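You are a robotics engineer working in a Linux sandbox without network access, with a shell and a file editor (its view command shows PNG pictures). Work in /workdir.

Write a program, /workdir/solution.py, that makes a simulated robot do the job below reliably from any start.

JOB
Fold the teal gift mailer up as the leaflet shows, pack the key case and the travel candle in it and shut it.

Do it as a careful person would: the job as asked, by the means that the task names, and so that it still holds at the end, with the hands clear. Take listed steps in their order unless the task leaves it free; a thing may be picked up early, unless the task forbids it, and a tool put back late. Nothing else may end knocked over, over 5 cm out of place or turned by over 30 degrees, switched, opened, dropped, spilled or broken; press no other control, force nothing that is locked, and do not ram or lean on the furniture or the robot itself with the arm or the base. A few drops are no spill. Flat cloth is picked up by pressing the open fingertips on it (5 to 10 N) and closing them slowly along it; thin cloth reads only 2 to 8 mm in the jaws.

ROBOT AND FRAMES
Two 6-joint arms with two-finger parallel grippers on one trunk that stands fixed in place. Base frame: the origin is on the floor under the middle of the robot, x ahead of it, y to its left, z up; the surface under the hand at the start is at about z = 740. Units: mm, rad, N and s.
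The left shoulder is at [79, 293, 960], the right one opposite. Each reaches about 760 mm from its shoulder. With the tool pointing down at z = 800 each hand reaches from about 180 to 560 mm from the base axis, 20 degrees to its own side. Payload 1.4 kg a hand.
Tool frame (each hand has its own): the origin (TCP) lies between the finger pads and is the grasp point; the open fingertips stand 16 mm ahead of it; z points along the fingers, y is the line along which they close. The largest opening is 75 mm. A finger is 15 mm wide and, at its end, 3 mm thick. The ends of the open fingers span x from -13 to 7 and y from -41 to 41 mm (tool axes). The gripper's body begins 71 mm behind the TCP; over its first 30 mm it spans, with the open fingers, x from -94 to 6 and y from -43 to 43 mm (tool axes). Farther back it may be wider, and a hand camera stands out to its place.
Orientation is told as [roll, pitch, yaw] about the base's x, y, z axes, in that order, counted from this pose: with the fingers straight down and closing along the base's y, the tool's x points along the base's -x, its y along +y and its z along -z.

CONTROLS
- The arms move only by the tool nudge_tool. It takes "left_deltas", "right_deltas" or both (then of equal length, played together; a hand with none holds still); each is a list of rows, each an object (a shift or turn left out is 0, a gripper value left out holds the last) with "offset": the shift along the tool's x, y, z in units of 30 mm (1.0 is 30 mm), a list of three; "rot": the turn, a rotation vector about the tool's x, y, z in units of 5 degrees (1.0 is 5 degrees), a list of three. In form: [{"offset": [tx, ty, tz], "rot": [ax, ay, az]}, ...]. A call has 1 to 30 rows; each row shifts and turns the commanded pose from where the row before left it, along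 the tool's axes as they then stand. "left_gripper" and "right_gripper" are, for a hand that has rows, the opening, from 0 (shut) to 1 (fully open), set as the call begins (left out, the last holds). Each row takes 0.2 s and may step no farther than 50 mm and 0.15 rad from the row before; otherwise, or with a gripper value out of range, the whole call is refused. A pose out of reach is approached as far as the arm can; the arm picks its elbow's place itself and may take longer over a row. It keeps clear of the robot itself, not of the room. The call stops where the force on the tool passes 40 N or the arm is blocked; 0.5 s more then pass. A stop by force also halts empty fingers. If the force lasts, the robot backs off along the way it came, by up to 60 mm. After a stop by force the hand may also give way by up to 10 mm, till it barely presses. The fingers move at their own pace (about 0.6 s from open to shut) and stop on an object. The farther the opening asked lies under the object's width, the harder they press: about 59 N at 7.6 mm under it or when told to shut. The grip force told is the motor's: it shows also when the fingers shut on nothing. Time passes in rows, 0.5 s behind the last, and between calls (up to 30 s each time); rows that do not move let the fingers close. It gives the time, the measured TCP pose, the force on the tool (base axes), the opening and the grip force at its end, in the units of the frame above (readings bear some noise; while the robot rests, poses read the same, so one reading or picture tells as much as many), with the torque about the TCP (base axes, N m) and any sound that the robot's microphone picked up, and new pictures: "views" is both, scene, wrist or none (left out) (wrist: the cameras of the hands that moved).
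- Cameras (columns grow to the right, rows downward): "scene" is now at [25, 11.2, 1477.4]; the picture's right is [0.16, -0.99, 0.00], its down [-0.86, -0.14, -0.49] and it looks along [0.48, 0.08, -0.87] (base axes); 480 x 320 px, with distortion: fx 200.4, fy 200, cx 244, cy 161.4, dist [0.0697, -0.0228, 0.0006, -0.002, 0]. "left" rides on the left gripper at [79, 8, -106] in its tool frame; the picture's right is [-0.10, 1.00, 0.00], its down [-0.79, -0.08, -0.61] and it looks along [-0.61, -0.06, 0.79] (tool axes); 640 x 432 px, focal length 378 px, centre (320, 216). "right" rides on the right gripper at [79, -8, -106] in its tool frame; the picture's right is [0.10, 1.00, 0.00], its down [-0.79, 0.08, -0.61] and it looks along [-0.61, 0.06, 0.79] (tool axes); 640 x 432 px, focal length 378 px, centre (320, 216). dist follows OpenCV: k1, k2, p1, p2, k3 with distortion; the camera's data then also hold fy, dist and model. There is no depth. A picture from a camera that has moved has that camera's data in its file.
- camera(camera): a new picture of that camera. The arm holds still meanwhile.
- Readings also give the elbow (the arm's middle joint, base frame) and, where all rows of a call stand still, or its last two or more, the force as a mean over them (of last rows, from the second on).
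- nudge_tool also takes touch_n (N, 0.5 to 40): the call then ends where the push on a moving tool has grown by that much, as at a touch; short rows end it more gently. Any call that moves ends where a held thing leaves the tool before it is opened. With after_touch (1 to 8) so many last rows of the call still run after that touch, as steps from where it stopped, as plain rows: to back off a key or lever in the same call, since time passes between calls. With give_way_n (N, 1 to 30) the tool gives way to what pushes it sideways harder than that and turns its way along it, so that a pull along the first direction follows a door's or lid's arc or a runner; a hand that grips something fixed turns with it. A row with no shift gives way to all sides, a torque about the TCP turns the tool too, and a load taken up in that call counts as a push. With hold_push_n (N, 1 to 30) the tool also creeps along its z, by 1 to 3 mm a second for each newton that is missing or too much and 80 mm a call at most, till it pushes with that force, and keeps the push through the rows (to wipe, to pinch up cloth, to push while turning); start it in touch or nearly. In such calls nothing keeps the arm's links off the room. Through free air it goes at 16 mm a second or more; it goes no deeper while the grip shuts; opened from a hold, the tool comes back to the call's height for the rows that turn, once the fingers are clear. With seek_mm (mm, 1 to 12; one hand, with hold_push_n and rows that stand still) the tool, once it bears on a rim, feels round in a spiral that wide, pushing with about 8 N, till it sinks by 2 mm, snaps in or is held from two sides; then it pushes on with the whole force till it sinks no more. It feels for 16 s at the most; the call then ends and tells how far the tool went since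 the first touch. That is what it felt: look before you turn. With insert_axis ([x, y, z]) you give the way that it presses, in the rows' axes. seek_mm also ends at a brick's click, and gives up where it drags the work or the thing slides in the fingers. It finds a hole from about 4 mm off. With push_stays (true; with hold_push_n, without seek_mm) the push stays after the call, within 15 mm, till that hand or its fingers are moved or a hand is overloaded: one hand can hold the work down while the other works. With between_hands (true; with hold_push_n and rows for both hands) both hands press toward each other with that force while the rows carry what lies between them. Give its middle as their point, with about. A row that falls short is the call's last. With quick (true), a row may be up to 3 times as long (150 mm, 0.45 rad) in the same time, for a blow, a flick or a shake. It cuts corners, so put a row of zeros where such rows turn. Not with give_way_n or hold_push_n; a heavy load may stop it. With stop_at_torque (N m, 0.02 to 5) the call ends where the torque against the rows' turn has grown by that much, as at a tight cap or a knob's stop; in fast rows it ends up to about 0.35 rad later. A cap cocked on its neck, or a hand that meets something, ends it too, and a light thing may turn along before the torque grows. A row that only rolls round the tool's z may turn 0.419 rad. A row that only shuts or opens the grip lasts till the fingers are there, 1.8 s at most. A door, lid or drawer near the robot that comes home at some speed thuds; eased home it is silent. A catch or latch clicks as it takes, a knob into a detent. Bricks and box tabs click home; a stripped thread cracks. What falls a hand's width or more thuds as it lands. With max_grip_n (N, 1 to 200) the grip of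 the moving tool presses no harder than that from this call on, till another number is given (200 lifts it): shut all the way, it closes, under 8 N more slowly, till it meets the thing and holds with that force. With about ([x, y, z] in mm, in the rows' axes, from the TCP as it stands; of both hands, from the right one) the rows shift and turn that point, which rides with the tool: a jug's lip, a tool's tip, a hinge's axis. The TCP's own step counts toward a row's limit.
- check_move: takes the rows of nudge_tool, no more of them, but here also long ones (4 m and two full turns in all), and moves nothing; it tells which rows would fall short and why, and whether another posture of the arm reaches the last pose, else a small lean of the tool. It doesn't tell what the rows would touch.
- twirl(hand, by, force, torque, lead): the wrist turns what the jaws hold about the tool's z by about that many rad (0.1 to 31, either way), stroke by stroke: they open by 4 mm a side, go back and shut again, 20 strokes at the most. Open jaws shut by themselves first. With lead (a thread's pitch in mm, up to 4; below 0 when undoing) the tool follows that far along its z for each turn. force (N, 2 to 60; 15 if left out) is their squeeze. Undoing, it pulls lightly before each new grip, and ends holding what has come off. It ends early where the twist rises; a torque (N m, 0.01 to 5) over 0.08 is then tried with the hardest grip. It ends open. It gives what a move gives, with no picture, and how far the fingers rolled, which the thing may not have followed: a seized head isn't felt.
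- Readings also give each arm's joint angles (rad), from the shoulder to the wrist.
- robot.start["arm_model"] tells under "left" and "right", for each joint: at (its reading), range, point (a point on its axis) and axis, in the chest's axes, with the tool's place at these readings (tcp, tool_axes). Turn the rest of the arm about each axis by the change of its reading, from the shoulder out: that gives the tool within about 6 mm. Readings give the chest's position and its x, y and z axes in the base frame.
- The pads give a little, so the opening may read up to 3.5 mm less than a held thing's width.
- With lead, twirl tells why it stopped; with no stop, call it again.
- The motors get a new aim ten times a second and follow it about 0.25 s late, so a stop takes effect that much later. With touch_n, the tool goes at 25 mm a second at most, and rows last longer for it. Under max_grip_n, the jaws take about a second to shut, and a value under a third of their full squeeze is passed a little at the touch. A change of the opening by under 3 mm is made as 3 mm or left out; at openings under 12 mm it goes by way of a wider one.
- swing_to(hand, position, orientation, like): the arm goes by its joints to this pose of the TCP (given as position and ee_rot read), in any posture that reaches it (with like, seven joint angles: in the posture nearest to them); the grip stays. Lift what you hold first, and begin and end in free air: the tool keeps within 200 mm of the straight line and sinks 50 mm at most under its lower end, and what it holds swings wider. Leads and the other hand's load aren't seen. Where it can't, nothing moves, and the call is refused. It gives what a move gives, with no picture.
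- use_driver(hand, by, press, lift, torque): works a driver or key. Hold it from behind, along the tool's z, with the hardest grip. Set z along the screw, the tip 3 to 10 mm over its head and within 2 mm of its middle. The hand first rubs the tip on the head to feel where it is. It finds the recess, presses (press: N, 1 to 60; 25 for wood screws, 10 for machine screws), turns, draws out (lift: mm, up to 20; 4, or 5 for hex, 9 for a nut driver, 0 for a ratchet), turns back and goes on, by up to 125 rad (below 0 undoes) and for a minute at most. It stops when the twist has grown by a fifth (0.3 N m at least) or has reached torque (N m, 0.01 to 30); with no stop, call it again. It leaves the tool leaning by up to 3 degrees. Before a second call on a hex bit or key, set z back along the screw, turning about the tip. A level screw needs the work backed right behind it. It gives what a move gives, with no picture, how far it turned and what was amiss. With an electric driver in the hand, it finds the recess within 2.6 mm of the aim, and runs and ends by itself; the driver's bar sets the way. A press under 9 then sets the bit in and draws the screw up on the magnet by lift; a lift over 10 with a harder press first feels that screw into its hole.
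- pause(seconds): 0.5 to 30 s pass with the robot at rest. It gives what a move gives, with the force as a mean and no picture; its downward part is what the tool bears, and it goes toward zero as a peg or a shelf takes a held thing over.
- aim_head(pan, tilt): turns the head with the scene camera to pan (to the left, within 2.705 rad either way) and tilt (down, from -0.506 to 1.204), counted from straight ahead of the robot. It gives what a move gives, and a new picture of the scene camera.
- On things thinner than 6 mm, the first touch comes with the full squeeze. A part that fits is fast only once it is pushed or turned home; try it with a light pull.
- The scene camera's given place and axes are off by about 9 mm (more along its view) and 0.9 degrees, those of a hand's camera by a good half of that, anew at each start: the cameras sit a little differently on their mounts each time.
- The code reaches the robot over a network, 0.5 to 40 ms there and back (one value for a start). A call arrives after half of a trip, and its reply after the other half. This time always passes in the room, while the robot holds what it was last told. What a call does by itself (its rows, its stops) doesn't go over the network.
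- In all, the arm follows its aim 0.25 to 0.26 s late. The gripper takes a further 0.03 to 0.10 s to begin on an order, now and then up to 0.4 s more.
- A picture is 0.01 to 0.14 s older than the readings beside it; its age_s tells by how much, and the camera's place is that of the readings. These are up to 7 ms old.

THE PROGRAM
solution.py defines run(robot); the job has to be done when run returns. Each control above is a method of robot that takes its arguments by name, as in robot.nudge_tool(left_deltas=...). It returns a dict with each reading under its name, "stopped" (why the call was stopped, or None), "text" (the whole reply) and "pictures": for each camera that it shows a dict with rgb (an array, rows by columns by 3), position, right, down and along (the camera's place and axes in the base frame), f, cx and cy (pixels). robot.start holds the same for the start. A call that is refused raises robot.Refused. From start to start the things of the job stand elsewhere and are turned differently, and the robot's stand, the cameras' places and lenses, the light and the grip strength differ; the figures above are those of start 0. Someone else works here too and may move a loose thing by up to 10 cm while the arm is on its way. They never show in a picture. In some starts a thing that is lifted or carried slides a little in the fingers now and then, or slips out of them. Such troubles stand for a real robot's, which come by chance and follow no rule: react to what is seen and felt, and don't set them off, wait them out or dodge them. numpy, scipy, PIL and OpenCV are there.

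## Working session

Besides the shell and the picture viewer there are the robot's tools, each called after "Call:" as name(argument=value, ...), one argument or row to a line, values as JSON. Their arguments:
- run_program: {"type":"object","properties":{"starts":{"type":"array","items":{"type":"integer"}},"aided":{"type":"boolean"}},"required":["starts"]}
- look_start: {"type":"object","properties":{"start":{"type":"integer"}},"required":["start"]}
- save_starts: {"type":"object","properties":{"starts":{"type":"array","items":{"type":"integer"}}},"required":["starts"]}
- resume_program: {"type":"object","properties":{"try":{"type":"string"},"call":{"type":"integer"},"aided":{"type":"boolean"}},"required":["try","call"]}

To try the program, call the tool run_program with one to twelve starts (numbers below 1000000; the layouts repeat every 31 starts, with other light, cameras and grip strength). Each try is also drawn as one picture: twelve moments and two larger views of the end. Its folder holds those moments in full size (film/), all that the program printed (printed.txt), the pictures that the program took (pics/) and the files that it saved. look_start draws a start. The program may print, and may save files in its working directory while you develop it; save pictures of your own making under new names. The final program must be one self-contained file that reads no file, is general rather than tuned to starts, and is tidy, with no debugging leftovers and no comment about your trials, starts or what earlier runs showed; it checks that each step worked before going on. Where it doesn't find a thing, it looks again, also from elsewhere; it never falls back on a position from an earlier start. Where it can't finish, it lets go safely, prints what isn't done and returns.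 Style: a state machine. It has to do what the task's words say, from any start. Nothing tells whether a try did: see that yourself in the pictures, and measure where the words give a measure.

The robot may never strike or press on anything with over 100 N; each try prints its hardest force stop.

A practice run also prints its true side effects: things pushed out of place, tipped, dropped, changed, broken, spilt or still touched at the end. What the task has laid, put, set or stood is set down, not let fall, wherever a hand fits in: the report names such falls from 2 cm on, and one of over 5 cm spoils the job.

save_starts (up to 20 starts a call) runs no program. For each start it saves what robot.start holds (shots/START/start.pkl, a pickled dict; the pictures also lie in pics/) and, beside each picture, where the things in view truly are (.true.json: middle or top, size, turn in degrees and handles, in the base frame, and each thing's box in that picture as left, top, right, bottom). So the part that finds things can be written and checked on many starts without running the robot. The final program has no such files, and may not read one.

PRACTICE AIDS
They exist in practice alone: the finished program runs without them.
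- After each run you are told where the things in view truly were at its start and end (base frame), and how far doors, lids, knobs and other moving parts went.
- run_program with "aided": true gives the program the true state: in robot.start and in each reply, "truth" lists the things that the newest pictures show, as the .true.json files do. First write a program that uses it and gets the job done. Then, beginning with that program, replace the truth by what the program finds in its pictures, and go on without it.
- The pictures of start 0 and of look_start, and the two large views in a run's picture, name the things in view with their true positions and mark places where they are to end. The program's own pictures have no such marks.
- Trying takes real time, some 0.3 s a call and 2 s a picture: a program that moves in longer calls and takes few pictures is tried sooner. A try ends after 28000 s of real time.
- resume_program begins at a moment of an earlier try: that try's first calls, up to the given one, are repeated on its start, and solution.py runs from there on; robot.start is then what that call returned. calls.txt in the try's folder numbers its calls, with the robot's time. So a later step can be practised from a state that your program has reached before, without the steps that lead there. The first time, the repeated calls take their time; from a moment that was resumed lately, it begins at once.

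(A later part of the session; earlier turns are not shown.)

Call:
run_program(
  starts=[71,66,37,78,50,36,46,51,52,59,60,61],
  aided=true,
)

```text
start 71: the program ran to its end; ended at 752 s after 406 calls; force stops 0; side effects: none; picture: runs/097_start71/film.png
truly, at the start (base frame, mm): teal gift mailer middle [386.0, -30.0, 741.0], turned 12.0 degrees; key case middle [453.0, 357.0, 748.0], turned -55.0 degrees; teal gift mailer inside top [385.0, -26.0, 743.0], turned 12.0 degrees; travel candle middle [487.0, -233.0, 749.0], turned -130.0 degrees; teal gift mailer lid middle [354.0, 127.0, 741.0], turned to -0.0 degrees (shut 90.0, open 0.0); teal gift mailer left lid wing middle [257.0, 107.0, 741.0], turned to 0.0 degrees (shut 90.0, open 0.0); teal gift mailer back wall middle [370.0, 50.0, 741.0], turned to -0.0 degrees (shut 90.0, open 0.0); teal gift mailer left back ear middle [265.0, 26.0, 741.0], turned to 0.0 degrees (shut 90.0, open 0.0); teal gift mailer tuck flap middle [338.0, 201.0, 741.0], turned to -0.0 degrees (shut 90.0, open 0.0); teal gift mailer right lid wing middle [450.0, 147.0, 741.0], turned to 0.0 degrees (shut 90.0, open 0.0); teal gift mailer right back ear middle [475.0, 70.0, 741.0], turned to 0.0 degrees (shut 90.0, open 0.0); teal gift mailer left outer wall middle [271.0, -54.0, 741.0], turned to -0.0 degrees (shut 90.0, open 0.0); teal gift mailer left wall top middle [238.0, -61.0, 741.0], turned to -0.0 degrees (shut 90.0, open 0.0); teal gift mailer left inner wall middle [207.0, -67.0, 741.0], turned to -0.0 degrees (shut 90.0, open 0.0); teal gift mailer right outer wall middle [502.0, -6.0, 741.0], turned to -0.0 degrees (shut 90.0, open 0.0); teal gift mailer front wall middle [402.0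, -109.0, 741.0], turned to 0.0 degrees (shut 90.0, open 0.0)
truly, at the end (base frame, mm): key case middle [392.0, 40.0, 751.0], turned 0.0 degrees
truly, parts that move: teal gift mailer lid turns from 90 (shut) to 0 (open) degrees: -0 at the start, -6.8 to 91.5 on the way, 91.4 at the end; teal gift mailer left lid wing turns from 90 (shut) to 0 (open) degrees: 0 at the start, -0.1 to 172 on the way, 96.2 at the end; teal gift mailer back wall turns from 90 (shut) to 0 (open) degrees: -0 at the start, -0 to 138.2 on the way, 91.2 at the end; teal gift mailer left back ear turns from 90 (shut) to 0 (open) degrees: 0 at the start, -1.1 to 142.6 on the way, 89.5 at the end; teal gift mailer tuck flap turns from 90 (shut) to 0 (open) degrees: -0 at the start, -0 to 123.8 on the way, 88.1 at the end; teal gift mailer right lid wing turns from 90 (shut) to 0 (open) degrees: 0 at the start, -0.9 to 165.7 on the way, 92.6 at the end; teal gift mailer right back ear turns from 90 (shut) to 0 (open) degrees: 0 at the start, -5.1 to 140.6 on the way, 89.4 at the end; teal gift mailer left outer wall turns from 90 (shut) to 0 (open) degrees: -0 at the start, -0 to 90.5 on the way, 89.5 at the end
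packing the candle and the key case: the key case is no longer there
The mailer is folded, packed and shut.

start 66: the program ran to its end; ended at 758 s after 415 calls; force stops 0; side effects: none; picture: runs/097_start66/film.png
truly, at the start (base frame, mm): teal gift mailer middle [466.0, -114.0, 741.0], turned -114.0 degrees; key case middle [356.0, 83.0, 748.0], turned 35.0 degrees; teal gift mailer inside top [470.0, -116.0, 743.0], turned -114.0 degrees; travel candle middle [307.0, -342.0, 749.0], turned -115.0 degrees; teal gift mailer left front ear middle [437.0, 16.0, 741.0], turned to -0.0 degrees (shut 90.0, open 0.0); teal gift mailer front wall middle [392.0, -81.0, 741.0], turned to 0.0 degrees (shut 90.0, open 0.0); teal gift mailer right front ear middle [350.0, -180.0, 741.0], turned to -0.0 degrees (shut 90.0, open 0.0); teal gift mailer right inner wall middle [392.0, -281.0, 741.0], turned to -0.0 degrees (shut 90.0, open 0.0); teal gift mailer right wall top middle [405.0, -252.0, 741.0], turned to -0.0 degrees (shut 90.0, open 0.0); teal gift mailer right outer wall middle [418.0, -222.0, 741.0], turned to -0.0 degrees (shut 90.0, open 0.0); teal gift mailer right back ear middle [495.0, -245.0, 741.0], turned to 0.0 degrees (shut 90.0, open 0.0); teal gift mailer left outer wall middle [514.0, -6.0, 741.0], turned to -0.0 degrees (shut 90.0, open 0.0); teal gift mailer left wall top middle [527.0, 24.0, 741.0], turned to -0.0 degrees (shut 90.0, open 0.0); teal gift mailer left inner wall middle [540.0, 53.0, 741.0], turned to -0.0 degrees (shut 90.0, open 0.0); teal gift mailer back wall middle [540.0, -147.0, 741.0], turned to -0.0 degrees (shut 90.0, open 0.0); teal gift mailer right lid wing middle [573.0, -269.0, 741.0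], turned to 0.0 degrees (shut 90.0, open 0.0)
truly, at the end (base frame, mm): key case middle [385.0, 48.0, 751.0], turned -4.0 degrees; teal gift mailer left wall top middle [386.0, 104.0, 800.0], turned to 92.3 degrees (shut 90.0, open 0.0)
truly, parts that move: teal gift mailer left front ear turns from 90 (shut) to 0 (open) degrees: -0 at the start, -8.5 to 150.3 on the way, 89.4 at the end; teal gift mailer front wall turns from 90 (shut) to 0 (open) degrees: 0 at the start, 0 to 138.9 on the way, 89.2 at the end; teal gift mailer right front ear turns from 90 (shut) to 0 (open) degrees: -0 at the start, -8.5 to 150 on the way, 89.4 at the end; teal gift mailer right inner wall turns from 90 (shut) to 0 (open) degrees: -0 at the start, -0 to 108.5 on the way, 85.2 at the end; teal gift mailer right wall top turns from 90 (shut) to 0 (open) degrees: -0 at the start, -0 to 99.4 on the way, 94.1 at the end; teal gift mailer right outer wall turns from 90 (shut) to 0 (open) degrees: -0 at the start, -0 to 90.4 on the way, 89.5 at the end; teal gift mailer right back ear turns from 90 (shut) to 0 (open) degrees: 0 at the start, -4.2 to 142.8 on the way, 89.4 at the end; teal gift mailer left outer wall turns from 90 (shut) to 0 (open) degrees: -0 at the start, -0 to 90.4 on the way, 89.5 at the end
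laying the blank straight: stopped in row 14 (right hand): the arm was blocked (hand on something outside); the commanded pose is now the measured one
packing the candle and the key case: the key case is no longer there
The mailer is folded, packed and shut.

start 37: the program ran to its end; ended at 723 s after 376 calls; force stops 0; side effects: none; picture: runs/097_start37/film.png
truly, at the start (base frame, mm): teal gift mailer middle [460.0, 110.0, 741.0], turned -117.0 degrees; key case middle [345.0, 346.0, 748.0], turned 177.0 degrees; teal gift mailer inside top [464.0, 108.0, 743.0], turned -117.0 degrees; travel candle middle [593.0, -232.0, 749.0], turned -9.0 degrees; teal gift mailer left front ear middle [439.0, 242.0, 741.0], turned to -0.0 degrees (shut 90.0, open 0.0); teal gift mailer front wall middle [389.0, 147.0, 741.0], turned to 0.0 degrees (shut 90.0, open 0.0); teal gift mailer left outer wall middle [514.0, 215.0, 741.0], turned to -0.0 degrees (shut 90.0, open 0.0); teal gift mailer left wall top middle [529.0, 244.0, 741.0], turned to -0.0 degrees (shut 90.0, open 0.0); teal gift mailer right front ear middle [340.0, 51.0, 741.0], turned to -0.0 degrees (shut 90.0, open 0.0); teal gift mailer left inner wall middle [544.0, 272.0, 741.0], turned to -0.0 degrees (shut 90.0, open 0.0); teal gift mailer right outer wall middle [406.0, 5.0, 741.0], turned to -0.0 degrees (shut 90.0, open 0.0); teal gift mailer left back ear middle [580.0, 169.0, 741.0], turned to 0.0 degrees (shut 90.0, open 0.0); teal gift mailer back wall middle [532.0, 73.0, 741.0], turned to -0.0 degrees (shut 90.0, open 0.0); teal gift mailer right wall top middle [391.0, -24.0, 741.0], turned to -0.0 degrees (shut 90.0, open 0.0); teal gift mailer right back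 ear middle [482.0, -22.0, 741.0], turned to 0.0 degrees (shut 90.0, open 0.0); teal gift mailer right inner wall middle [376.0, -53.0, 741.0], turned to -0.0 degrees (shut 90.0, open 0.0)
truly, at the end (base frame, mm): key case middle [405.0, 40.0, 751.0], turned 178.0 degrees
truly, parts that move: teal gift mailer left front ear turns from 90 (shut) to 0 (open) degrees: -0 at the start, -10.7 to 152.8 on the way, 89.4 at the end; teal gift mailer front wall turns from 90 (shut) to 0 (open) degrees: 0 at the start, 0 to 140 on the way, 89.2 at the end; teal gift mailer left outer wall turns from 90 (shut) to 0 (open) degrees: -0 at the start, -0 to 90.6 on the way, 89.5 at the end; teal gift mailer left wall top turns from 90 (shut) to 0 (open) degrees: -0 at the start, -0 to 97.4 on the way, 93.5 at the end; teal gift mailer right front ear turns from 90 (shut) to 0 (open) degrees: -0 at the start, -10.7 to 151.5 on the way, 89.4 at the end; teal gift mailer left inner wall turns from 90 (shut) to 0 (open) degrees: -0 at the start, -0 to 108.4 on the way, 85.8 at the end; teal gift mailer right outer wall turns from 90 (shut) to 0 (open) degrees: -0 at the start, -0.1 to 90.4 on the way, 89.5 at the end; teal gift mailer left back ear turns from 90 (shut) to 0 (open) degrees: 0 at the start, -1.1 to 141 on the way, 89.5 at the end
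The mailer is folded, packed and shut.

start 78: the program ran to its end; ended at 754 s after 416 calls; force stops 0; side effects: none; picture: runs/097_start78/film.png
truly, at the start (base frame, mm): teal gift mailer middle [434.0, 64.0, 741.0], turned -118.0 degrees; key case middle [450.0, 391.0, 748.0], turned 145.0 degrees; teal gift mailer inside top [438.0, 62.0, 743.0], turned -118.0 degrees; travel candle middle [426.0, -241.0, 749.0], turned -18.0 degrees; teal gift mailer right front ear middle [314.0, 6.0, 741.0], turned to -0.0 degrees (shut 90.0, open 0.0); teal gift mailer right inner wall middle [349.0, -98.0, 741.0], turned to -0.0 degrees (shut 90.0, open 0.0); teal gift mailer right wall top middle [364.0, -70.0, 741.0], turned to -0.0 degrees (shut 90.0, open 0.0); teal gift mailer right outer wall middle [379.0, -41.0, 741.0], turned to -0.0 degrees (shut 90.0, open 0.0); teal gift mailer front wall middle [363.0, 101.0, 741.0], turned to 0.0 degrees (shut 90.0, open 0.0); teal gift mailer right back ear middle [455.0, -68.0, 741.0], turned to 0.0 degrees (shut 90.0, open 0.0); teal gift mailer back wall middle [506.0, 26.0, 741.0], turned to -0.0 degrees (shut 90.0, open 0.0); teal gift mailer right lid wing middle [531.0, -98.0, 741.0], turned to 0.0 degrees (shut 90.0, open 0.0); teal gift mailer left front ear middle [414.0, 196.0, 741.0], turned to -0.0 degrees (shut 90.0, open 0.0); teal gift mailer lid middle [576.0, -11.0, 741.0], turned to -0.0 degrees (shut 90.0, open 0.0); teal gift mailer left outer wall middle [489.0, 168.0, 741.0], turned to -0.0 degrees (shut 90.0, open 0.0); teal gift mailer left back ear middle [555.0, 122.0, 741.0], turned to 0.0 degrees (shut 90.0, open 0.0)
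truly, at the end (base frame, mm): teal gift mailer middle [408.0, 22.0, 741.0], turned -90.0 degrees; key case middle [400.0, 50.0, 751.0], turned 180.0 degrees; travel candle middle [408.0, -7.0, 752.0], turned -17.0 degrees
truly, parts that move: teal gift mailer right front ear turns from 90 (shut) to 0 (open) degrees: -0 at the start, -10.6 to 148.8 on the way, 89.4 at the end; teal gift mailer right inner wall turns from 90 (shut) to 0 (open) degrees: -0 at the start, -0 to 115.3 on the way, 86.5 at the end; teal gift mailer right wall top turns from 90 (shut) to 0 (open) degrees: -0 at the start, -0 to 99.4 on the way, 92.8 at the end; teal gift mailer right outer wall turns from 90 (shut) to 0 (open) degrees: -0 at the start, -0 to 90.4 on the way, 89.5 at the end; teal gift mailer front wall turns from 90 (shut) to 0 (open) degrees: 0 at the start, 0 to 139.9 on the way, 89.2 at the end; teal gift mailer right back ear turns from 90 (shut) to 0 (open) degrees: 0 at the start, -5.1 to 145.3 on the way, 89.5 at the end; teal gift mailer back wall turns from 90 (shut) to 0 (open) degrees: -0 at the start, -0 to 138.2 on the way, 91.2 at the end; teal gift mailer right lid wing turns from 90 (shut) to 0 (open) degrees: 0 at the start, -0.2 to 172 on the way, 96.2 at the end
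packing the candle and the key case: the travel candle is no longer there
packing the candle and the key case: stopped in row 4 (right hand): the held thing left the tool; the commanded pose is now the measured one
The mailer is folded, packed and shut.

start 50: the program ran to its end; ended at 738 s after 401 calls; force stops 0; side effects: none; picture: runs/097_start50/film.png
truly, at the start (base frame, mm): teal gift mailer middle [397.0, -67.0, 741.0], turned -107.0 degrees; key case middle [350.0, 156.0, 748.0], turned 95.0 degrees; teal gift mailer inside top [400.0, -68.0, 743.0], turned -107.0 degrees; travel candle middle [213.0, -180.0, 749.0], turned -44.0 degrees; teal gift mailer right wall top middle [354.0, -211.0, 741.0], turned to -0.0 degrees (shut 90.0, open 0.0); teal gift mailer right inner wall middle [345.0, -242.0, 741.0], turned to -0.0 degrees (shut 90.0, open 0.0); teal gift mailer right outer wall middle [363.0, -180.0, 741.0], turned to -0.0 degrees (shut 90.0, open 0.0); teal gift mailer right front ear middle [290.0, -147.0, 741.0], turned to -0.0 degrees (shut 90.0, open 0.0); teal gift mailer right back ear middle [442.0, -192.0, 741.0], turned to 0.0 degrees (shut 90.0, open 0.0); teal gift mailer front wall middle [319.0, -44.0, 741.0], turned to 0.0 degrees (shut 90.0, open 0.0); teal gift mailer back wall middle [474.0, -90.0, 741.0], turned to -0.0 degrees (shut 90.0, open 0.0); teal gift mailer right lid wing middle [523.0, -207.0, 741.0], turned to 0.0 degrees (shut 90.0, open 0.0); teal gift mailer lid middle [550.0, -112.0, 741.0], turned to -0.0 degrees (shut 90.0, open 0.0); teal gift mailer left front ear middle [351.0, 59.0, 741.0], turned to -0.0 degrees (shut 90.0, open 0.0); teal gift mailer left outer wall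 middle [430.0, 46.0, 741.0], turned to -0.0 degrees (shut 90.0, open 0.0); teal gift mailer left back ear middle [503.0, 14.0, 741.0], turned to 0.0 degrees (shut 90.0, open 0.0)
truly, at the end (base frame, mm): key case middle [392.0, 55.0, 751.0], turned -180.0 degrees; teal gift mailer left wall top middle [393.0, 110.0, 800.0], turned to 93.6 degrees (shut 90.0, open 0.0)
truly, parts that move: teal gift mailer right wall top turns from 90 (shut) to 0 (open) degrees: -0 at the start, -0.2 to 99.4 on the way, 93.6 at the end; teal gift mailer right inner wall turns from 90 (shut) to 0 (open) degrees: -0 at the start, -0 to 109.4 on the way, 85.7 at the end; teal gift mailer right outer wall turns from 90 (shut) to 0 (open) degrees: -0 at the start, -0 to 90.5 on the way, 89.5 at the end; teal gift mailer right front ear turns from 90 (shut) to 0 (open) degrees: -0 at the start, -13.3 to 148.2 on the way, 89.4 at the end; teal gift mailer right back ear turns from 90 (shut) to 0 (open) degrees: 0 at the start, -4.5 to 142.5 on the way, 89.4 at the end; teal gift mailer front wall turns from 90 (shut) to 0 (open) degrees: 0 at the start, 0 to 141.2 on the way, 89.2 at the end; teal gift mailer back wall turns from 90 (shut) to 0 (open) degrees: -0 at the start, -0 to 137.8 on the way, 91.2 at the end; teal gift mailer right lid wing turns from 90 (shut) to 0 (open) degrees: 0 at the start, -1.2 to 169.3 on the way, 94.5 at the end
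The mailer is folded, packed and shut.

start 36: the program ran to its end; ended at 750 s after 397 calls; force stops 0; side effects: none; picture: runs/097_start36/film.png
truly, at the start (base frame, mm): teal gift mailer middle [488.0, -92.0, 741.0], turned 20.0 degrees; key case middle [609.0, 182.0, 748.0], turned -150.0 degrees; teal gift mailer inside top [486.0, -88.0, 743.0], turned 20.0 degrees; travel candle middle [504.0, -325.0, 749.0], turned 161.0 degrees; teal gift mailer tuck flap middle [408.0, 130.0, 741.0], turned to -0.0 degrees (shut 90.0, open 0.0); teal gift mailer left front ear middle [413.0, -203.0, 741.0], turned to -0.0 degrees (shut 90.0, open 0.0)
truly, at the end (base frame, mm): key case middle [392.0, 46.0, 751.0], turned 179.0 degrees
truly, parts that move: teal gift mailer tuck flap turns from 90 (shut) to 0 (open) degrees: -0 at the start, -0 to 131.2 on the way, 88.2 at the end; teal gift mailer left front ear turns from 90 (shut) to 0 (open) degrees: -0 at the start, -10.1 to 151.2 on the way, 89.4 at the end; teal gift mailer left inner wall turns from 90 (shut) to 0 (open) degrees: -0 at the start, -0 to 107.9 on the way, 85.6 at the end; teal gift mailer left wall top turns from 90 (shut) to 0 (open) degrees: -0 at the start, -0 to 96.4 on the way, 93.7 at the end; teal gift mailer left outer wall turns from 90 (shut) to 0 (open) degrees: -0 at the start, -0 to 90.4 on the way, 89.5 at the end; teal gift mailer front wall turns from 90 (shut) to 0 (open) degrees: 0 at the start, 0 to 139.7 on the way, 89.2 at the end; teal gift mailer lid turns from 90 (shut) to 0 (open) degrees: -0 at the start, -7.6 to 91.4 on the way, 91.4 at the end; teal gift mailer left back ear turns from 90 (shut) to 0 (open) degrees: 0 at the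 start, -1.1 to 139.1 on the way, 89.5 at the end
The mailer is folded, packed and shut.

start 46: the program ran to its end; ended at 783 s after 429 calls; force stops 0; side effects: none; picture: runs/097_start46/film.png
truly, at the start (base frame, mm): teal gift mailer middle [504.0, 80.0, 741.0], turned 3.0 degrees; key case middle [366.0, 387.0, 748.0], turned -6.0 degrees; teal gift mailer inside top [504.0, 84.0, 743.0], turned 3.0 degrees; travel candle middle [408.0, -229.0, 749.0], turned -23.0 degrees; teal gift mailer left lid wing middle [399.0, 236.0, 741.0], turned to 0.0 degrees (shut 90.0, open 0.0); teal gift mailer left back ear middle [393.0, 155.0, 741.0], turned to 0.0 degrees (shut 90.0, open 0.0); teal gift mailer left front ear middle [400.0, -4.0, 741.0], turned to -0.0 degrees (shut 90.0, open 0.0); teal gift mailer left inner wall middle [322.0, 72.0, 741.0], turned to -0.0 degrees (shut 90.0, open 0.0); teal gift mailer left wall top middle [353.0, 73.0, 741.0], turned to -0.0 degrees (shut 90.0, open 0.0); teal gift mailer left outer wall middle [386.0, 75.0, 741.0], turned to -0.0 degrees (shut 90.0, open 0.0); teal gift mailer lid middle [497.0, 240.0, 741.0], turned to -0.0 degrees (shut 90.0, open 0.0); teal gift mailer back wall middle [501.0, 161.0, 741.0], turned to -0.0 degrees (shut 90.0, open 0.0); teal gift mailer tuck flap middle [494.0, 316.0, 741.0], turned to -0.0 degrees (shut 90.0, open 0.0); teal gift mailer front wall middle [508.0, -1.0, 741.0], turned to 0.0 degrees (shut 90.0, open 0.0); teal gift mailer right lid wing middle [595.0, 245.0, 741.0], turned to 0.0 degrees (shut 90.0, open 0.0); teal gift mailer right back ear middle [608.0, 164.0, 741.0], turned to 0.0 degrees (shut 90.0, open 0.0)
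truly, at the end (base frame, mm): key case middle [394.0, 59.0, 751.0], turned 2.0 degrees; teal gift mailer left wall top middle [393.0, 114.0, 800.0], turned to 92.2 degrees (shut 90.0, open 0.0)
truly, parts that move: teal gift mailer left lid wing turns from 90 (shut) to 0 (open) degrees: 0 at the start, -0.7 to 166.4 on the way, 93 at the end; teal gift mailer left back ear turns from 90 (shut) to 0 (open) degrees: 0 at the start, -1.1 to 145 on the way, 89.5 at the end; teal gift mailer left front ear turns from 90 (shut) to 0 (open) degrees: -0 at the start, -11.5 to 152 on the way, 89.4 at the end; teal gift mailer left inner wall turns from 90 (shut) to 0 (open) degrees: -0 at the start, -0 to 106 on the way, 87.1 at the end; teal gift mailer left wall top turns from 90 (shut) to 0 (open) degrees: -0 at the start, -0.1 to 97.5 on the way, 92.2 at the end; teal gift mailer left outer wall turns from 90 (shut) to 0 (open) degrees: -0 at the start, -0 to 90.4 on the way, 89.5 at the end; teal gift mailer lid turns from 90 (shut) to 0 (open) degrees: -0 at the start, -7.2 to 91.4 on the way, 91.4 at the end; teal gift mailer back wall turns from 90 (shut) to 0 (open) degrees: -0 at the start, -0 to 137.8 on the way, 91.2 at the end
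packing the candle and the key case: the key case is no longer there
The mailer is folded, packed and shut.

start 51: the program ran to its end; ended at 884 s after 481 calls; force stops 0; side effects: none; picture: runs/097_start51/film.png
truly, at the start (base frame, mm): teal gift mailer middle [420.0, -180.0, 741.0], turned -25.0 degrees; key case middle [422.0, 357.0, 748.0], turned -34.0 degrees; teal gift mailer inside top [421.0, -176.0, 743.0], turned -25.0 degrees; travel candle middle [521.0, -372.0, 749.0], turned -1.0 degrees; teal gift mailer left lid wing middle [398.0, 8.0, 741.0], turned to 0.0 degrees (shut 90.0, open 0.0); teal gift mailer left back ear middle [356.0, -62.0, 741.0], turned to 0.0 degrees (shut 90.0, open 0.0); teal gift mailer left inner wall middle [254.0, -102.0, 741.0], turned to -0.0 degrees (shut 90.0, open 0.0); teal gift mailer left wall top middle [283.0, -116.0, 741.0], turned to -0.0 degrees (shut 90.0, open 0.0); teal gift mailer lid middle [488.0, -34.0, 741.0], turned to -0.0 degrees (shut 90.0, open 0.0); teal gift mailer tuck flap middle [520.0, 34.0, 741.0], turned to -0.0 degrees (shut 90.0, open 0.0); teal gift mailer left outer wall middle [313.0, -130.0, 741.0], turned to -0.0 degrees (shut 90.0, open 0.0); teal gift mailer back wall middle [454.0, -106.0, 741.0], turned to -0.0 degrees (shut 90.0, open 0.0); teal gift mailer left front ear middle [289.0, -206.0, 741.0], turned to -0.0 degrees (shut 90.0, open 0.0); teal gift mailer right lid wing middle [577.0, -76.0, 741.0], turned to 0.0 degrees (shut 90.0, open 0.0); teal gift mailer right back ear middle [551.0, -153.0, 741.0], turned to 0.0 degrees (shut 90.0, open 0.0); teal gift mailer front wall middle [386.0, -253.0, 741.0], turned to 0.0 degrees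 (shut 90.0, open 0.0)
truly, at the end (base frame, mm): teal gift mailer middle [304.0, 16.0, 742.0], turned -84.0 degrees; key case middle [304.0, 50.0, 752.0], turned 6.0 degrees; teal gift mailer inside top [308.0, 16.0, 743.0], turned -84.0 degrees; travel candle middle [314.0, -14.0, 752.0], turned 4.0 degrees; teal gift mailer left wall top middle [295.0, 101.0, 800.0], turned to 92.2 degrees (shut 90.0, open 0.0); teal gift mailer left outer wall middle [295.0, 104.0, 771.0], turned to 89.5 degrees (shut 90.0, open 0.0)
truly, parts that move: teal gift mailer left lid wing turns from 90 (shut) to 0 (open) degrees: 0 at the start, -1.3 to 172 on the way, 96.5 at the end; teal gift mailer left back ear turns from 90 (shut) to 0 (open) degrees: 0 at the start, -1.1 to 145.5 on the way, 89.5 at the end; teal gift mailer left inner wall turns from 90 (shut) to 0 (open) degrees: -0 at the start, -0 to 107.9 on the way, 87.1 at the end; teal gift mailer left wall top turns from 90 (shut) to 0 (open) degrees: -0 at the start, -0 to 96.9 on the way, 92.2 at the end; teal gift mailer lid turns from 90 (shut) to 0 (open) degrees: -0 at the start, -6.7 to 27.3 on the way, 13.1 at the end; teal gift mailer tuck flap turns from 90 (shut) to 0 (open) degrees: -0 at the start, -0 to 172 on the way, 98.9 at the end; teal gift mailer left outer wall turns from 90 (shut) to 0 (open) degrees: -0 at the start, -0 to 90.5 on the way, 89.5 at the end; teal gift mailer back wall turns from 90 (shut) to 0 (open) degrees: -0 at the start, -0 to 137.7 on the way, 91.2 at the end
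shutting the lid: the lid is not shut
shutting the lid: the tuck flap does not give way to the fingers
shutting the lid: the tuck flap does not give way to the fingers
shutting the lid: the tuck flap does not give way to the fingers
shutting the lid: the tuck flap does not give way to the fingers
shutting the lid: stopped in row 3 (left hand): the arm was blocked; the commanded pose is now the measured one
Not done: shutting the lid

start 52: the program ran to its end; ended at 720 s after 379 calls; force stops 0; side effects: none; picture: runs/097_start52/film.png
truly, at the start (base frame, mm): teal gift mailer middle [431.0, -227.0, 741.0], turned 85.0 degrees; key case middle [420.0, 171.0, 748.0], turned 92.0 degrees; teal gift mailer inside top [427.0, -226.0, 743.0], turned 85.0 degrees; travel candle middle [278.0, -389.0, 749.0], turned 53.0 degrees; teal gift mailer left inner wall middle [414.0, -409.0, 741.0], turned to -0.0 degrees (shut 90.0, open 0.0); teal gift mailer left wall top middle [417.0, -377.0, 741.0], turned to -0.0 degrees (shut 90.0, open 0.0); teal gift mailer left back ear middle [342.0, -326.0, 741.0], turned to 0.0 degrees (shut 90.0, open 0.0); teal gift mailer left outer wall middle [420.0, -344.0, 741.0], turned to -0.0 degrees (shut 90.0, open 0.0); teal gift mailer left lid wing middle [262.0, -310.0, 741.0], turned to 0.0 degrees (shut 90.0, open 0.0); teal gift mailer left front ear middle [500.0, -341.0, 741.0], turned to -0.0 degrees (shut 90.0, open 0.0); teal gift mailer back wall middle [350.0, -219.0, 741.0], turned to -0.0 degrees (shut 90.0, open 0.0); teal gift mailer lid middle [271.0, -212.0, 741.0], turned to -0.0 degrees (shut 90.0, open 0.0); teal gift mailer tuck flap middle [196.0, -205.0, 741.0], turned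 to -0.0 degrees (shut 90.0, open 0.0); teal gift mailer front wall middle [511.0, -234.0, 741.0], turned to 0.0 degrees (shut 90.0, open 0.0); teal gift mailer right back ear middle [362.0, -112.0, 741.0], turned to 0.0 degrees (shut 90.0, open 0.0); teal gift mailer right lid wing middle [280.0, -114.0, 741.0], turned to 0.0 degrees (shut 90.0, open 0.0)
truly, at the end (base frame, mm): key case middle [397.0, 57.0, 751.0], turned -179.0 degrees; teal gift mailer left wall top middle [398.0, 114.0, 800.0], turned to 92.3 degrees (shut 90.0, open 0.0)
truly, parts that move: teal gift mailer left inner wall turns from 90 (shut) to 0 (open) degrees: -0 at the start, -0 to 109.5 on the way, 87 at the end; teal gift mailer left wall top turns from 90 (shut) to 0 (open) degrees: -0 at the start, -0 to 98.6 on the way, 92.3 at the end; teal gift mailer left back ear turns from 90 (shut) to 0 (open) degrees: 0 at the start, -1.2 to 144.2 on the way, 89.5 at the end; teal gift mailer left outer wall turns from 90 (shut) to 0 (open) degrees: -0 at the start, -0 to 90.5 on the way, 89.5 at the end; teal gift mailer left lid wing turns from 90 (shut) to 0 (open) degrees: 0 at the start, -0.9 to 169.3 on the way, 94.8 at the end; teal gift mailer left front ear turns from 90 (shut) to 0 (open) degrees: -0 at the start, -14.1 to 151.7 on the way, 89.4 at the end; teal gift mailer back wall turns from 90 (shut) to 0 (open) degrees: -0 at the start, -0 to 137.4 on the way, 91.2 at the end; teal gift mailer lid turns from 90 (shut) to 0 (open) degrees: -0 at the start, -6.9 to 91.4 on the way, 91.4 at the end
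The mailer is folded, packed and shut.

start 59: the program ran to its end; ended at 723 s after 385 calls; force stops 0; side effects: none; picture: runs/097_start59/film.png
truly, at the start (base frame, mm): teal gift mailer middle [408.0, -56.0, 741.0], turned -57.0 degrees; key case middle [485.0, 287.0, 748.0], turned -150.0 degrees; teal gift mailer inside top [412.0, -54.0, 743.0], turned -57.0 degrees; travel candle middle [629.0, -212.0, 749.0], turned 74.0 degrees; teal gift mailer left inner wall middle [309.0, 97.0, 741.0], turned to -0.0 degrees (shut 90.0, open 0.0); teal gift mailer left wall top middle [326.0, 71.0, 741.0], turned to -0.0 degrees (shut 90.0, open 0.0); teal gift mailer left front ear middle [283.0, -9.0, 741.0], turned to -0.0 degrees (shut 90.0, open 0.0); teal gift mailer left outer wall middle [344.0, 43.0, 741.0], turned to -0.0 degrees (shut 90.0, open 0.0); teal gift mailer left back ear middle [416.0, 78.0, 741.0], turned to 0.0 degrees (shut 90.0, open 0.0); teal gift mailer front wall middle [341.0, -100.0, 741.0], turned to 0.0 degrees (shut 90.0, open 0.0); teal gift mailer back wall middle [476.0, -12.0, 741.0], turned to -0.0 degrees (shut 90.0, open 0.0); teal gift mailer left lid wing middle [489.0, 114.0, 741.0], turned to 0.0 degrees (shut 90.0, open 0.0); teal gift mailer lid middle [543.0, 32.0, 741.0], turned to -0.0 degrees (shut 90.0, open 0.0); teal gift mailer right front ear middle [400.0, -189.0, 741.0], turned to -0.0 degrees (shut 90.0, open 0.0); teal gift mailer right outer wall middle [473.0, -155.0, 741.0], turned to -0.0 degrees (shut 90.0, open 0.0); teal gift mailer right inner wall middle [508.0, -209.0, 741.0], turned to -0.0 degrees (shut 90.0, open 0.0)
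truly, at the end (base frame, mm): key case middle [408.0, 53.0, 751.0], turned -179.0 degrees; teal gift mailer left wall top middle [403.0, 109.0, 800.0], turned to 92.0 degrees (shut 90.0, open 0.0)
truly, parts that move: teal gift mailer left inner wall turns from 90 (shut) to 0 (open) degrees: -0 at the start, -0 to 108.5 on the way, 87.3 at the end; teal gift mailer left wall top turns from 90 (shut) to 0 (open) degrees: -0 at the start, -0 to 97.4 on the way, 92 at the end; teal gift mailer left front ear turns from 90 (shut) to 0 (open) degrees: -0 at the start, -11.7 to 153.3 on the way, 89.4 at the end; teal gift mailer left outer wall turns from 90 (shut) to 0 (open) degrees: -0 at the start, -0 to 90.5 on the way, 89.5 at the end; teal gift mailer left back ear turns from 90 (shut) to 0 (open) degrees: 0 at the start, -4.9 to 144.3 on the way, 89.5 at the end; teal gift mailer front wall turns from 90 (shut) to 0 (open) degrees: 0 at the start, 0 to 140.5 on the way, 89.2 at the end; teal gift mailer back wall turns from 90 (shut) to 0 (open) degrees: -0 at the start, -0 to 138 on the way, 91.2 at the end; teal gift mailer left lid wing turns from 90 (shut) to 0 (open) degrees: 0 at the start, -0.6 to 172 on the way, 96.1 at the end
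The mailer is folded, packed and shut.

start 60: the program ran to its end; ended at 765 s after 406 calls; force stops 0; side effects: none; picture: runs/097_start60/film.png
truly, at the start (base frame, mm): teal gift mailer middle [440.0, 5.0, 741.0], turned 9.0 degrees; key case middle [272.0, 291.0, 748.0], turned 137.0 degrees; teal gift mailer inside top [440.0, 9.0, 743.0], turned 9.0 degrees; travel candle middle [431.0, -344.0, 749.0], turned -137.0 degrees; teal gift mailer left lid wing middle [318.0, 149.0, 741.0], turned to 0.0 degrees (shut 90.0, open 0.0); teal gift mailer left back ear middle [322.0, 67.0, 741.0], turned to 0.0 degrees (shut 90.0, open 0.0); teal gift mailer lid middle [416.0, 164.0, 741.0], turned to -0.0 degrees (shut 90.0, open 0.0); teal gift mailer tuck flap middle [404.0, 238.0, 741.0], turned to -0.0 degrees (shut 90.0, open 0.0); teal gift mailer back wall middle [428.0, 85.0, 741.0], turned to -0.0 degrees (shut 90.0, open 0.0); teal gift mailer left front ear middle [346.0, -90.0, 741.0], turned to -0.0 degrees (shut 90.0, open 0.0); teal gift mailer left outer wall middle [324.0, -13.0, 741.0], turned to -0.0 degrees (shut 90.0, open 0.0); teal gift mailer left wall top middle [291.0, -18.0, 741.0], turned to -0.0 degrees (shut 90.0, open 0.0); teal gift mailer left inner wall middle [259.0, -23.0, 741.0], turned to -0.0 degrees (shut 90.0, open 0.0); teal gift mailer right lid wing middle [513.0, 179.0, 741.0], turned to 0.0 degrees (shut 90.0, open 0.0); teal gift mailer front wall middle [452.0, -75.0, 741.0], turned to 0.0 degrees (shut 90.0, open 0.0); teal gift mailer right back ear middle [534.0, 100.0, 741.0], turned to 0.0 degrees (shut 90.0, open 0.0)
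truly, at the end (base frame, mm): key case middle [399.0, 52.0, 751.0], turned 178.0 degrees; teal gift mailer left wall top middle [403.0, 109.0, 800.0], turned to 92.3 degrees (shut 90.0, open 0.0)
truly, parts that move: teal gift mailer left lid wing turns from 90 (shut) to 0 (open) degrees: 0 at the start, -0.5 to 170.8 on the way, 95.3 at the end; teal gift mailer left back ear turns from 90 (shut) to 0 (open) degrees: 0 at the start, -1.2 to 145.5 on the way, 89.5 at the end; teal gift mailer lid turns from 90 (shut) to 0 (open) degrees: -0 at the start, -7.3 to 91.4 on the way, 91.4 at the end; teal gift mailer tuck flap turns from 90 (shut) to 0 (open) degrees: -0 at the start, -0 to 122.6 on the way, 88.2 at the end; teal gift mailer back wall turns from 90 (shut) to 0 (open) degrees: -0 at the start, -0 to 138.1 on the way, 91.2 at the end; teal gift mailer left front ear turns from 90 (shut) to 0 (open) degrees: -0 at the start, -13.2 to 153.7 on the way, 89.4 at the end; teal gift mailer left outer wall turns from 90 (shut) to 0 (open) degrees: -0 at the start, -0 to 90.5 on the way, 89.5 at the end; teal gift mailer left wall top turns from 90 (shut) to 0 (open) degrees: -0 at the start, -0.1 to 98.7 on the way, 92.3 at the end
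The mailer is folded, packed and shut.

start 61: the program ran to its end; ended at 735 s after 379 calls; force stops 0; side effects: none; picture: runs/097_start61/film.png
truly, at the start (base frame, mm): teal gift mailer middle [298.0, 89.0, 741.0], turned -82.0 degrees; key case middle [438.0, 314.0, 748.0], turned -31.0 degrees; teal gift mailer inside top [302.0, 89.0, 743.0], turned -82.0 degrees; travel candle middle [312.0, -157.0, 749.0], turned -17.0 degrees; teal gift mailer right outer wall middle [315.0, -28.0, 741.0], turned to -0.0 degrees (shut 90.0, open 0.0); teal gift mailer right front ear middle [234.0, -29.0, 741.0], turned to -0.0 degrees (shut 90.0, open 0.0); teal gift mailer left wall top middle [276.0, 238.0, 741.0], turned to -0.0 degrees (shut 90.0, open 0.0); teal gift mailer left back ear middle [361.0, 206.0, 741.0], turned to 0.0 degrees (shut 90.0, open 0.0); teal gift mailer left outer wall middle [281.0, 205.0, 741.0], turned to -0.0 degrees (shut 90.0, open 0.0); teal gift mailer right wall top middle [319.0, -61.0, 741.0], turned to -0.0 degrees (shut 90.0, open 0.0); teal gift mailer left inner wall middle [272.0, 270.0, 741.0], turned to -0.0 degrees (shut 90.0, open 0.0); teal gift mailer right inner wall middle [324.0, -92.0, 741.0], turned to -0.0 degrees (shut 90.0, open 0.0); teal gift mailer right back ear middle [392.0, -6.0, 741.0], turned to 0.0 degrees (shut 90.0, open 0.0); teal gift mailer front wall middle [218.0, 77.0, 741.0], turned to 0.0 degrees (shut 90.0, open 0.0); teal gift mailer left lid wing middle [443.0, 209.0, 741.0], turned to 0.0 degrees (shut 90.0, open 0.0); teal gift mailer left front ear middle [204.0, 184.0, 741.0], turned to -0.0 degrees (shut 90.0, open 0.0)
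truly, at the end (base frame, mm): teal gift mailer middle [412.0, 21.0, 741.0], turned -90.0 degrees; key case middle [413.0, 48.0, 751.0], turned 0.0 degrees; teal gift mailer left wall top middle [412.0, 106.0, 800.0], turned to 93.4 degrees (shut 90.0, open 0.0)
truly, parts that move: teal gift mailer right outer wall turns from 90 (shut) to 0 (open) degrees: -0 at the start, -0 to 90.4 on the way, 89.5 at the end; teal gift mailer right front ear turns from 90 (shut) to 0 (open) degrees: -0 at the start, -10.9 to 150.7 on the way, 89.4 at the end; teal gift mailer left wall top turns from 90 (shut) to 0 (open) degrees: -0 at the start, -0 to 95.8 on the way, 93.4 at the end; teal gift mailer left back ear turns from 90 (shut) to 0 (open) degrees: 0 at the start, -1.2 to 143.3 on the way, 89.5 at the end; teal gift mailer left outer wall turns from 90 (shut) to 0 (open) degrees: -0 at the start, -0 to 90.4 on the way, 89.5 at the end; teal gift mailer right wall top turns from 90 (shut) to 0 (open) degrees: -0 at the start, -0 to 99.2 on the way, 93.7 at the end; teal gift mailer left inner wall turns from 90 (shut) to 0 (open) degrees: -0 at the start, -0 to 108 on the way, 85.9 at the end; teal gift mailer right inner wall turns from 90 (shut) to 0 (open) degrees: -0 at the start, -0 to 108.9 on the way, 85.6 at the end
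The mailer is folded, packed and shut.
```

```bash
cd /workdir; sed -n '/== .* tuck_flap/,$p' runs/097_start51/trace.txt | sed -E 's/ (fr|ba|oL|tL|iL|feL|beL|oR|tR|iR|feR|beR)=-?[0-9]+//g' | cut -c1-190
```

```text
== 335 tuck_flap
338 640s wall held [-20.1  83.9  45.7] 9.00 wR=76 | [459.4 -88.  -89. ] 
339 640s fit [469.9 -86.9 -89.8] 0.89 wL=97 wR=76 | [459.4 -88.  -89. ] 
341 647s tuck held [ 51.3  54.  196. ] 2.20 wL=97 wR=76 | [459.7 -88.  -88.9] 
342 648s tuck over [ 42.1  55.6 190.2] 2.20 li=-2 tu=36 wL=97 wR=76 | [459.7 -88.  -88.9] 
343 650s tuck over [ 37.4  54.4 172.1] 2.20 li=-5 tu=74 wL=97 wR=76 | [460.4 -88.3 -89.7] 
344 652s tuck over [ 39.   52.9 149.8] 2.20 li=-6 tu=107 wL=97 wR=76 | [462.6 -88.  -91. ] 
348 660s free tu=54 wL=97 wR=76 | [460.6 -87.3 -89.6] 
355 672s fit [400.9  18.  -89.4] 0.92 -2 36 tu=54 wL=97 wR=76 | [390.4  17.7 -89.7] 
357 676s side view {'lid': 3, 'tuck': 56} 0.94 tu=54 wL=97 wR=76 | [390.4  17.6 -89.7] 
== 357 shut
361 683s over tuck [  9.2  10.2 198.3] tu=54 wL=97 wR=76 | [390.4  17.5 -89.6] 
362 685s down 3 56 [ 18.2   9.7 182.1] [ 14.4 180.6] li=2 tu=58 wL=97 wR=76 | [390.4  17.7 -89.7] 
363 686s down 6 75 [  8.7   9.4 175.5] [  3.7 166.8] li=4 tu=66 wL=97 wR=76 | [390.4  17.7 -89.7] 
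364 687s down 8 92 [  4.4  10.8 160.2] [ -0.1 153.8] li=7 tu=86 wL=97 wR=76 | [390.4  17.7 -89.7] 
365 688s down 9 108 [  2.1  11.3 147. ] [  1.4 142.8] li=8 tu=104 wL=97 wR=76 | [390.4  17.7 -89.7] 
366 689s beak 11.00 [ 32.7  10.4 136.9] [ 38.3 135. ] 38.10 [ 63.7 104.8  43.2] li=13 tu=117 wL=97 wR=76 | [390.4  17.6 -89.7] 
367 691s beak 20.50 [ 26.2  10.4 134.1] [ 26.1 131.7] 38.10 [59.1 68.3 39.3] li=18 tu=122 wL=97 wR=76 | [390.4  17.6 -89.7] 
368 692s beak 30.00 [ 17.3  10.7 130.6] [ 14.7 126.6] 38.40 [55.3 33.8 41.2] li=24 tu=124 wL=97 wR=76 | [390.4  17.6 -89.7] 
369 694s beak 39.50 [ 18.2  11.3 130.6] [  4.2 119.6] 38.70 [53.6 17.1 40.5] li=26 tu=136 wL=97 wR=75 | [389.3  18.  -88.9] 
370 695s beak 49.00 [ 14.7  10.8 131.6] [ -4.9 111. ] 38.70 [53.6 17.1 40.6] li=26 tu=148 wL=97 wR=74 | [383.2  16.6 -88.1] 
371 696s beak 58.50 [  9.8   8.8 133.7] [-12.5 101. ] 39.00 [53.5 17.  40.6] li=26 tu=159 wL=97 wR=73 | [377.   14.6 -86.1] 
372 697s beak 68.00 [  6.9   9.4 134.6] [-18.4  89.8] 39.40 [53.5 17.  40.6] li=26 tu=166 wL=97 wR=72 | [374.2  14.  -84.4] 
373 700s tuck let go [  2.3   2.1 116.3] li=25 tu=136 wL=97 wR=71 | [371.4  14.  -85.2] 
374 702s shut [ 30.8  -4.7 112.7] li=26 tu=134 wL=97 wR=70 | [377.6  10.8 -90.2] 11
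375 712s pressed [ 31.1  -5.1 112.7] li=27 tu=134 wL=97 wR=64 | [377.6  10.3 -90.4] 11
379 720s fit [375.2  19.8 -91.6] 0.80 121 wL=97 | [339.2  25.9 -92.3] 
381 724s side view {'lid': 30, 'tuck': 72} 0.80 li=14 tu=91 wL=97 wR=64 | [339.3  26.  -92.2] 
FAIL 382 the lid is not shut
== 384 shut
385 729s fit [374.7  19.4 -91.8] 0.78 105 33 wL=97 | [339.2  25.9 -92.3] 
387 733s side view {'lid': 30, 'tuck': 64} 0.81 li=14 tu=91 wL=97 wR=64 | [339.3  26.  -92.2] 
391 740s over tuck [-53.4  12.1 156.2] li=14 tu=91 wL=97 wR=64 | [339.4  26.  -92.2] 
392 742s down 30 64 [-33.9   7.2 149.4] [-36.4 145.4] li=14 tu=92 wL=97 wR=64 | [339.4  26.  -92.2] 
393 743s down 33 75 [-41.4  11.7 129.4] [-39.5 133.5] li=14 tu=111 wL=97 wR=64 | [339.4  26.  -92.2] 
394 744s down 35 92 [-38.   17.1 111.3] [-36.9 120.2] li=12 tu=97 wL=97 wR=64 | [339.4  26.  -92.2] 
395 745s down 36 108 [-31.8  21.1  98.8] [-30.6 111. ] li=12 tu=91 wL=97 wR=64 | [339.4  26.  -92.2] 
396 746s beak 38.00 [  3.   18.2 110.5] [  5.8 120.8] 51.50 [55.6 18.3 41.9] li=23 tu=94 wL=97 wR=64 | [338.4  21.2 -92.2] 
FAIL 396 the tuck flap does not give way to the fingers
== 402 shut
403 759s fit [368.   15.8 -91.9] 0.84 40 115 wL=97 | [335.   21.9 -92. ] 
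405 762s side view {'lid': 27, 'tuck': 72} 0.83 li=14 tu=91 wL=97 wR=64 | [335.2  21.6 -91.9] 
409 770s over tuck [-46.5  10.7 156.5] li=14 tu=91 wL=97 wR=64 | [335.2  21.6 -91.9] 
410 771s down 27 72 [-31.5   7.7 146.7] [-31.6 144.6] li=14 tu=96 wL=97 wR=64 | [335.2  21.4 -91.9] 
411 772s down 30 75 [-35.3  10.9 137.3] [-35.5 138.1] li=14 tu=106 wL=97 wR=64 | [335.2  21.6 -91.9] 
412 773s down 32 92 [-32.8  13.5 121.4] [-33.7 124.7] li=14 tu=123 wL=97 wR=64 | [335.2  21.6 -91.9] 
413 774s down 33 108 [-28.5  19.7 104.4] [-27.8 115.3] li=12 tu=104 wL=97 wR=64 | [336.4  22.  -92.2] 
414 776s beak 35.00 [  7.6  17.9 114.7] [  9.  123.1] 52.20 [52.2 15.7 41.8] li=21 tu=103 wL=97 wR=64 | [336.2  19.  -92. ] 
FAIL 414 the tuck flap does not give way to the fingers
== 420 shut
421 789s fit [346.1  17.8 -92.1] 0.80 21 -13 wL=96 | [336.   18.9 -92. ] 
423 792s side view {'lid': 15, 'tuck': 72} 0.91 li=14 tu=91 wL=96 wR=64 | [335.8  19.  -92. ] 
426 798s over tuck [-24.5  10.2 174.1] li=14 tu=91 wL=96 wR=64 | [335.8  19.  -92. ] 
427 800s down 15 72 [-11.8  11.2 160.5] [-12.2 160. ] li=14 tu=91 wL=96 wR=64 | [335.8  19.  -92. ] 
428 801s down 18 75 [-17.6  12.9 152.1] [-17.4 154.5] li=14 tu=91 wL=96 wR=64 | [335.8  19.  -92. ] 
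429 802s down 20 92 [-19.1  15.9 136.6] [-18.4 141. ] li=14 tu=103 wL=96 wR=64 | [335.8  19.  -92. ] 
430 803s down 21 108 [-15.3  17.9 122.7] [-14.7 130.6] li=12 tu=107 wL=96 wR=64 | [336.2  19.2 -92. ] 
431 804s beak 23.00 [ 22.   18.4 124.2] [ 23.  130.6] 49.00 [61.8 58.6 39.4] li=16 tu=118 wL=96 wR=64 | [329.4  19.6 -91.7] 
FAIL 431 the tuck flap does not give way to the fingers
== 437 shut
438 816s fit [340.2  19.3 -91.1] 0.89 9 104 wL=96 | [329.   19.9 -92. ] 
440 820s side view {'lid': 15, 'tuck': 72} 0.90 li=14 tu=91 wL=96 wR=64 | [329.4  19.6 -91.7] 
444 827s over tuck [-23.    9.3 176.5] li=14 tu=91 wL=96 wR=64 | [329.4  19.6 -91.7] 
445 828s down 15 72 [-13.3  10.7 163. ] [-12.2 160. ] li=14 tu=91 wL=96 wR=64 | [329.4  19.6 -91.7] 
446 829s down 18 75 [-20.7  14.7 151.4] [-17.4 154.5] li=14 tu=91 wL=96 wR=64 | [329.4  19.6 -91.7] 
447 830s down 20 92 [-21.2  16.8 135.4] [-18.4 141. ] li=14 tu=103 wL=96 wR=64 | [329.4  19.6 -91.7] 
448 831s down 21 108 [-17.3  18.4 124.3] [-14.7 130.6] li=13 tu=107 wL=96 wR=64 | [329.4  19.6 -91.7] 
449 832s beak 23.00 [ 21.5  18.9 123.9] [ 23.  130.6] 49.60 [61.9 59.1 39.7] li=16 tu=116 wL=96 wR=64 | [324.6  19.2 -91. ] 
FAIL 449 the tuck flap does not give way to the fingers
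== 455 shut
456 845s fit [335.7  18.8 -90.9] 0.91 11 118 wL=96 | [325.  19. -91.] 
458 848s side view {'lid': 15, 'tuck': 72} 0.91 li=13 tu=91 wL=96 wR=64 | [324.6  19.2 -91. ] 
462 855s over tuck [-24.3   8.5 178.3] li=13 tu=91 wL=96 wR=64 | [324.6  19.2 -91. ] 
463 856s down 15 72 [-13.7   9.3 161.5] [-12.2 160. ] li=13 tu=91 wL=96 wR=64 | [324.6  19.2 -91. ] 
464 857s down 18 75 [-18.1  11.2 152.5] [-17.4 154.5] li=13 tu=91 wL=96 wR=64 | [324.6  19.2 -91. ] 
465 858s down 20 92 [-21.1  13.1 136.7] [-18.4 141. ] li=14 tu=102 wL=96 wR=64 | [324.6  19.2 -91. ] 
466 859s down 21 108 [-16.9  14.1 125.8] [-14.7 130.6] li=12 tu=106 wL=96 wR=64 | [324.6  19.2 -91. ] 
467 860s beak 23.00 [ 17.5  16.3 124.4] [ 23.  130.6] 36.20 [59.3 56.2 39.8] li=24 tu=129 wL=96 wR=64 | [320.6  20.4 -90.5] 
468 862s beak 30.50 [ 14.4  15.9 122.3] [ 14.1 126.3] 37.40 [57.  27.9 40.5] li=25 tu=133 wL=96 wR=64 | [318.6  20.4 -89.7] 
469 863s beak 38.00 [ 13.5  14.3 123.4] [  5.8 120.8] 37.80 [53.3 15.1 40.1] li=25 tu=142 wL=96 wR=63 | [314.4  18.4 -90.9] 
470 864s beak 45.50 [ 10.1  11.8 125. ] [ -1.7 114.3] 37.80 [53.3 15.1 40. ] li=25 tu=151 wL=96 wR=63 | [307.6  16.  -89.8] 
471 866s beak 53.00 [  7.1  10.5 127.3] [ -8.3 106.9] 38.10 [53.3 15.  40. ] li=26 tu=160 wL=96 wR=62 | [303.6  14.8 -87.8] 
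472 867s beak 60.50 [  4.7  12.4 130.4] [-13.9  98.7] 38.70 [53.3 15.  40. ] li=26 tu=169 wL=96 wR=62 | [303.4  14.6 -87.7] 2
FAIL 473 stopped in row 3 (left hand): the arm was blocked; the commanded pose is now the measured one
```

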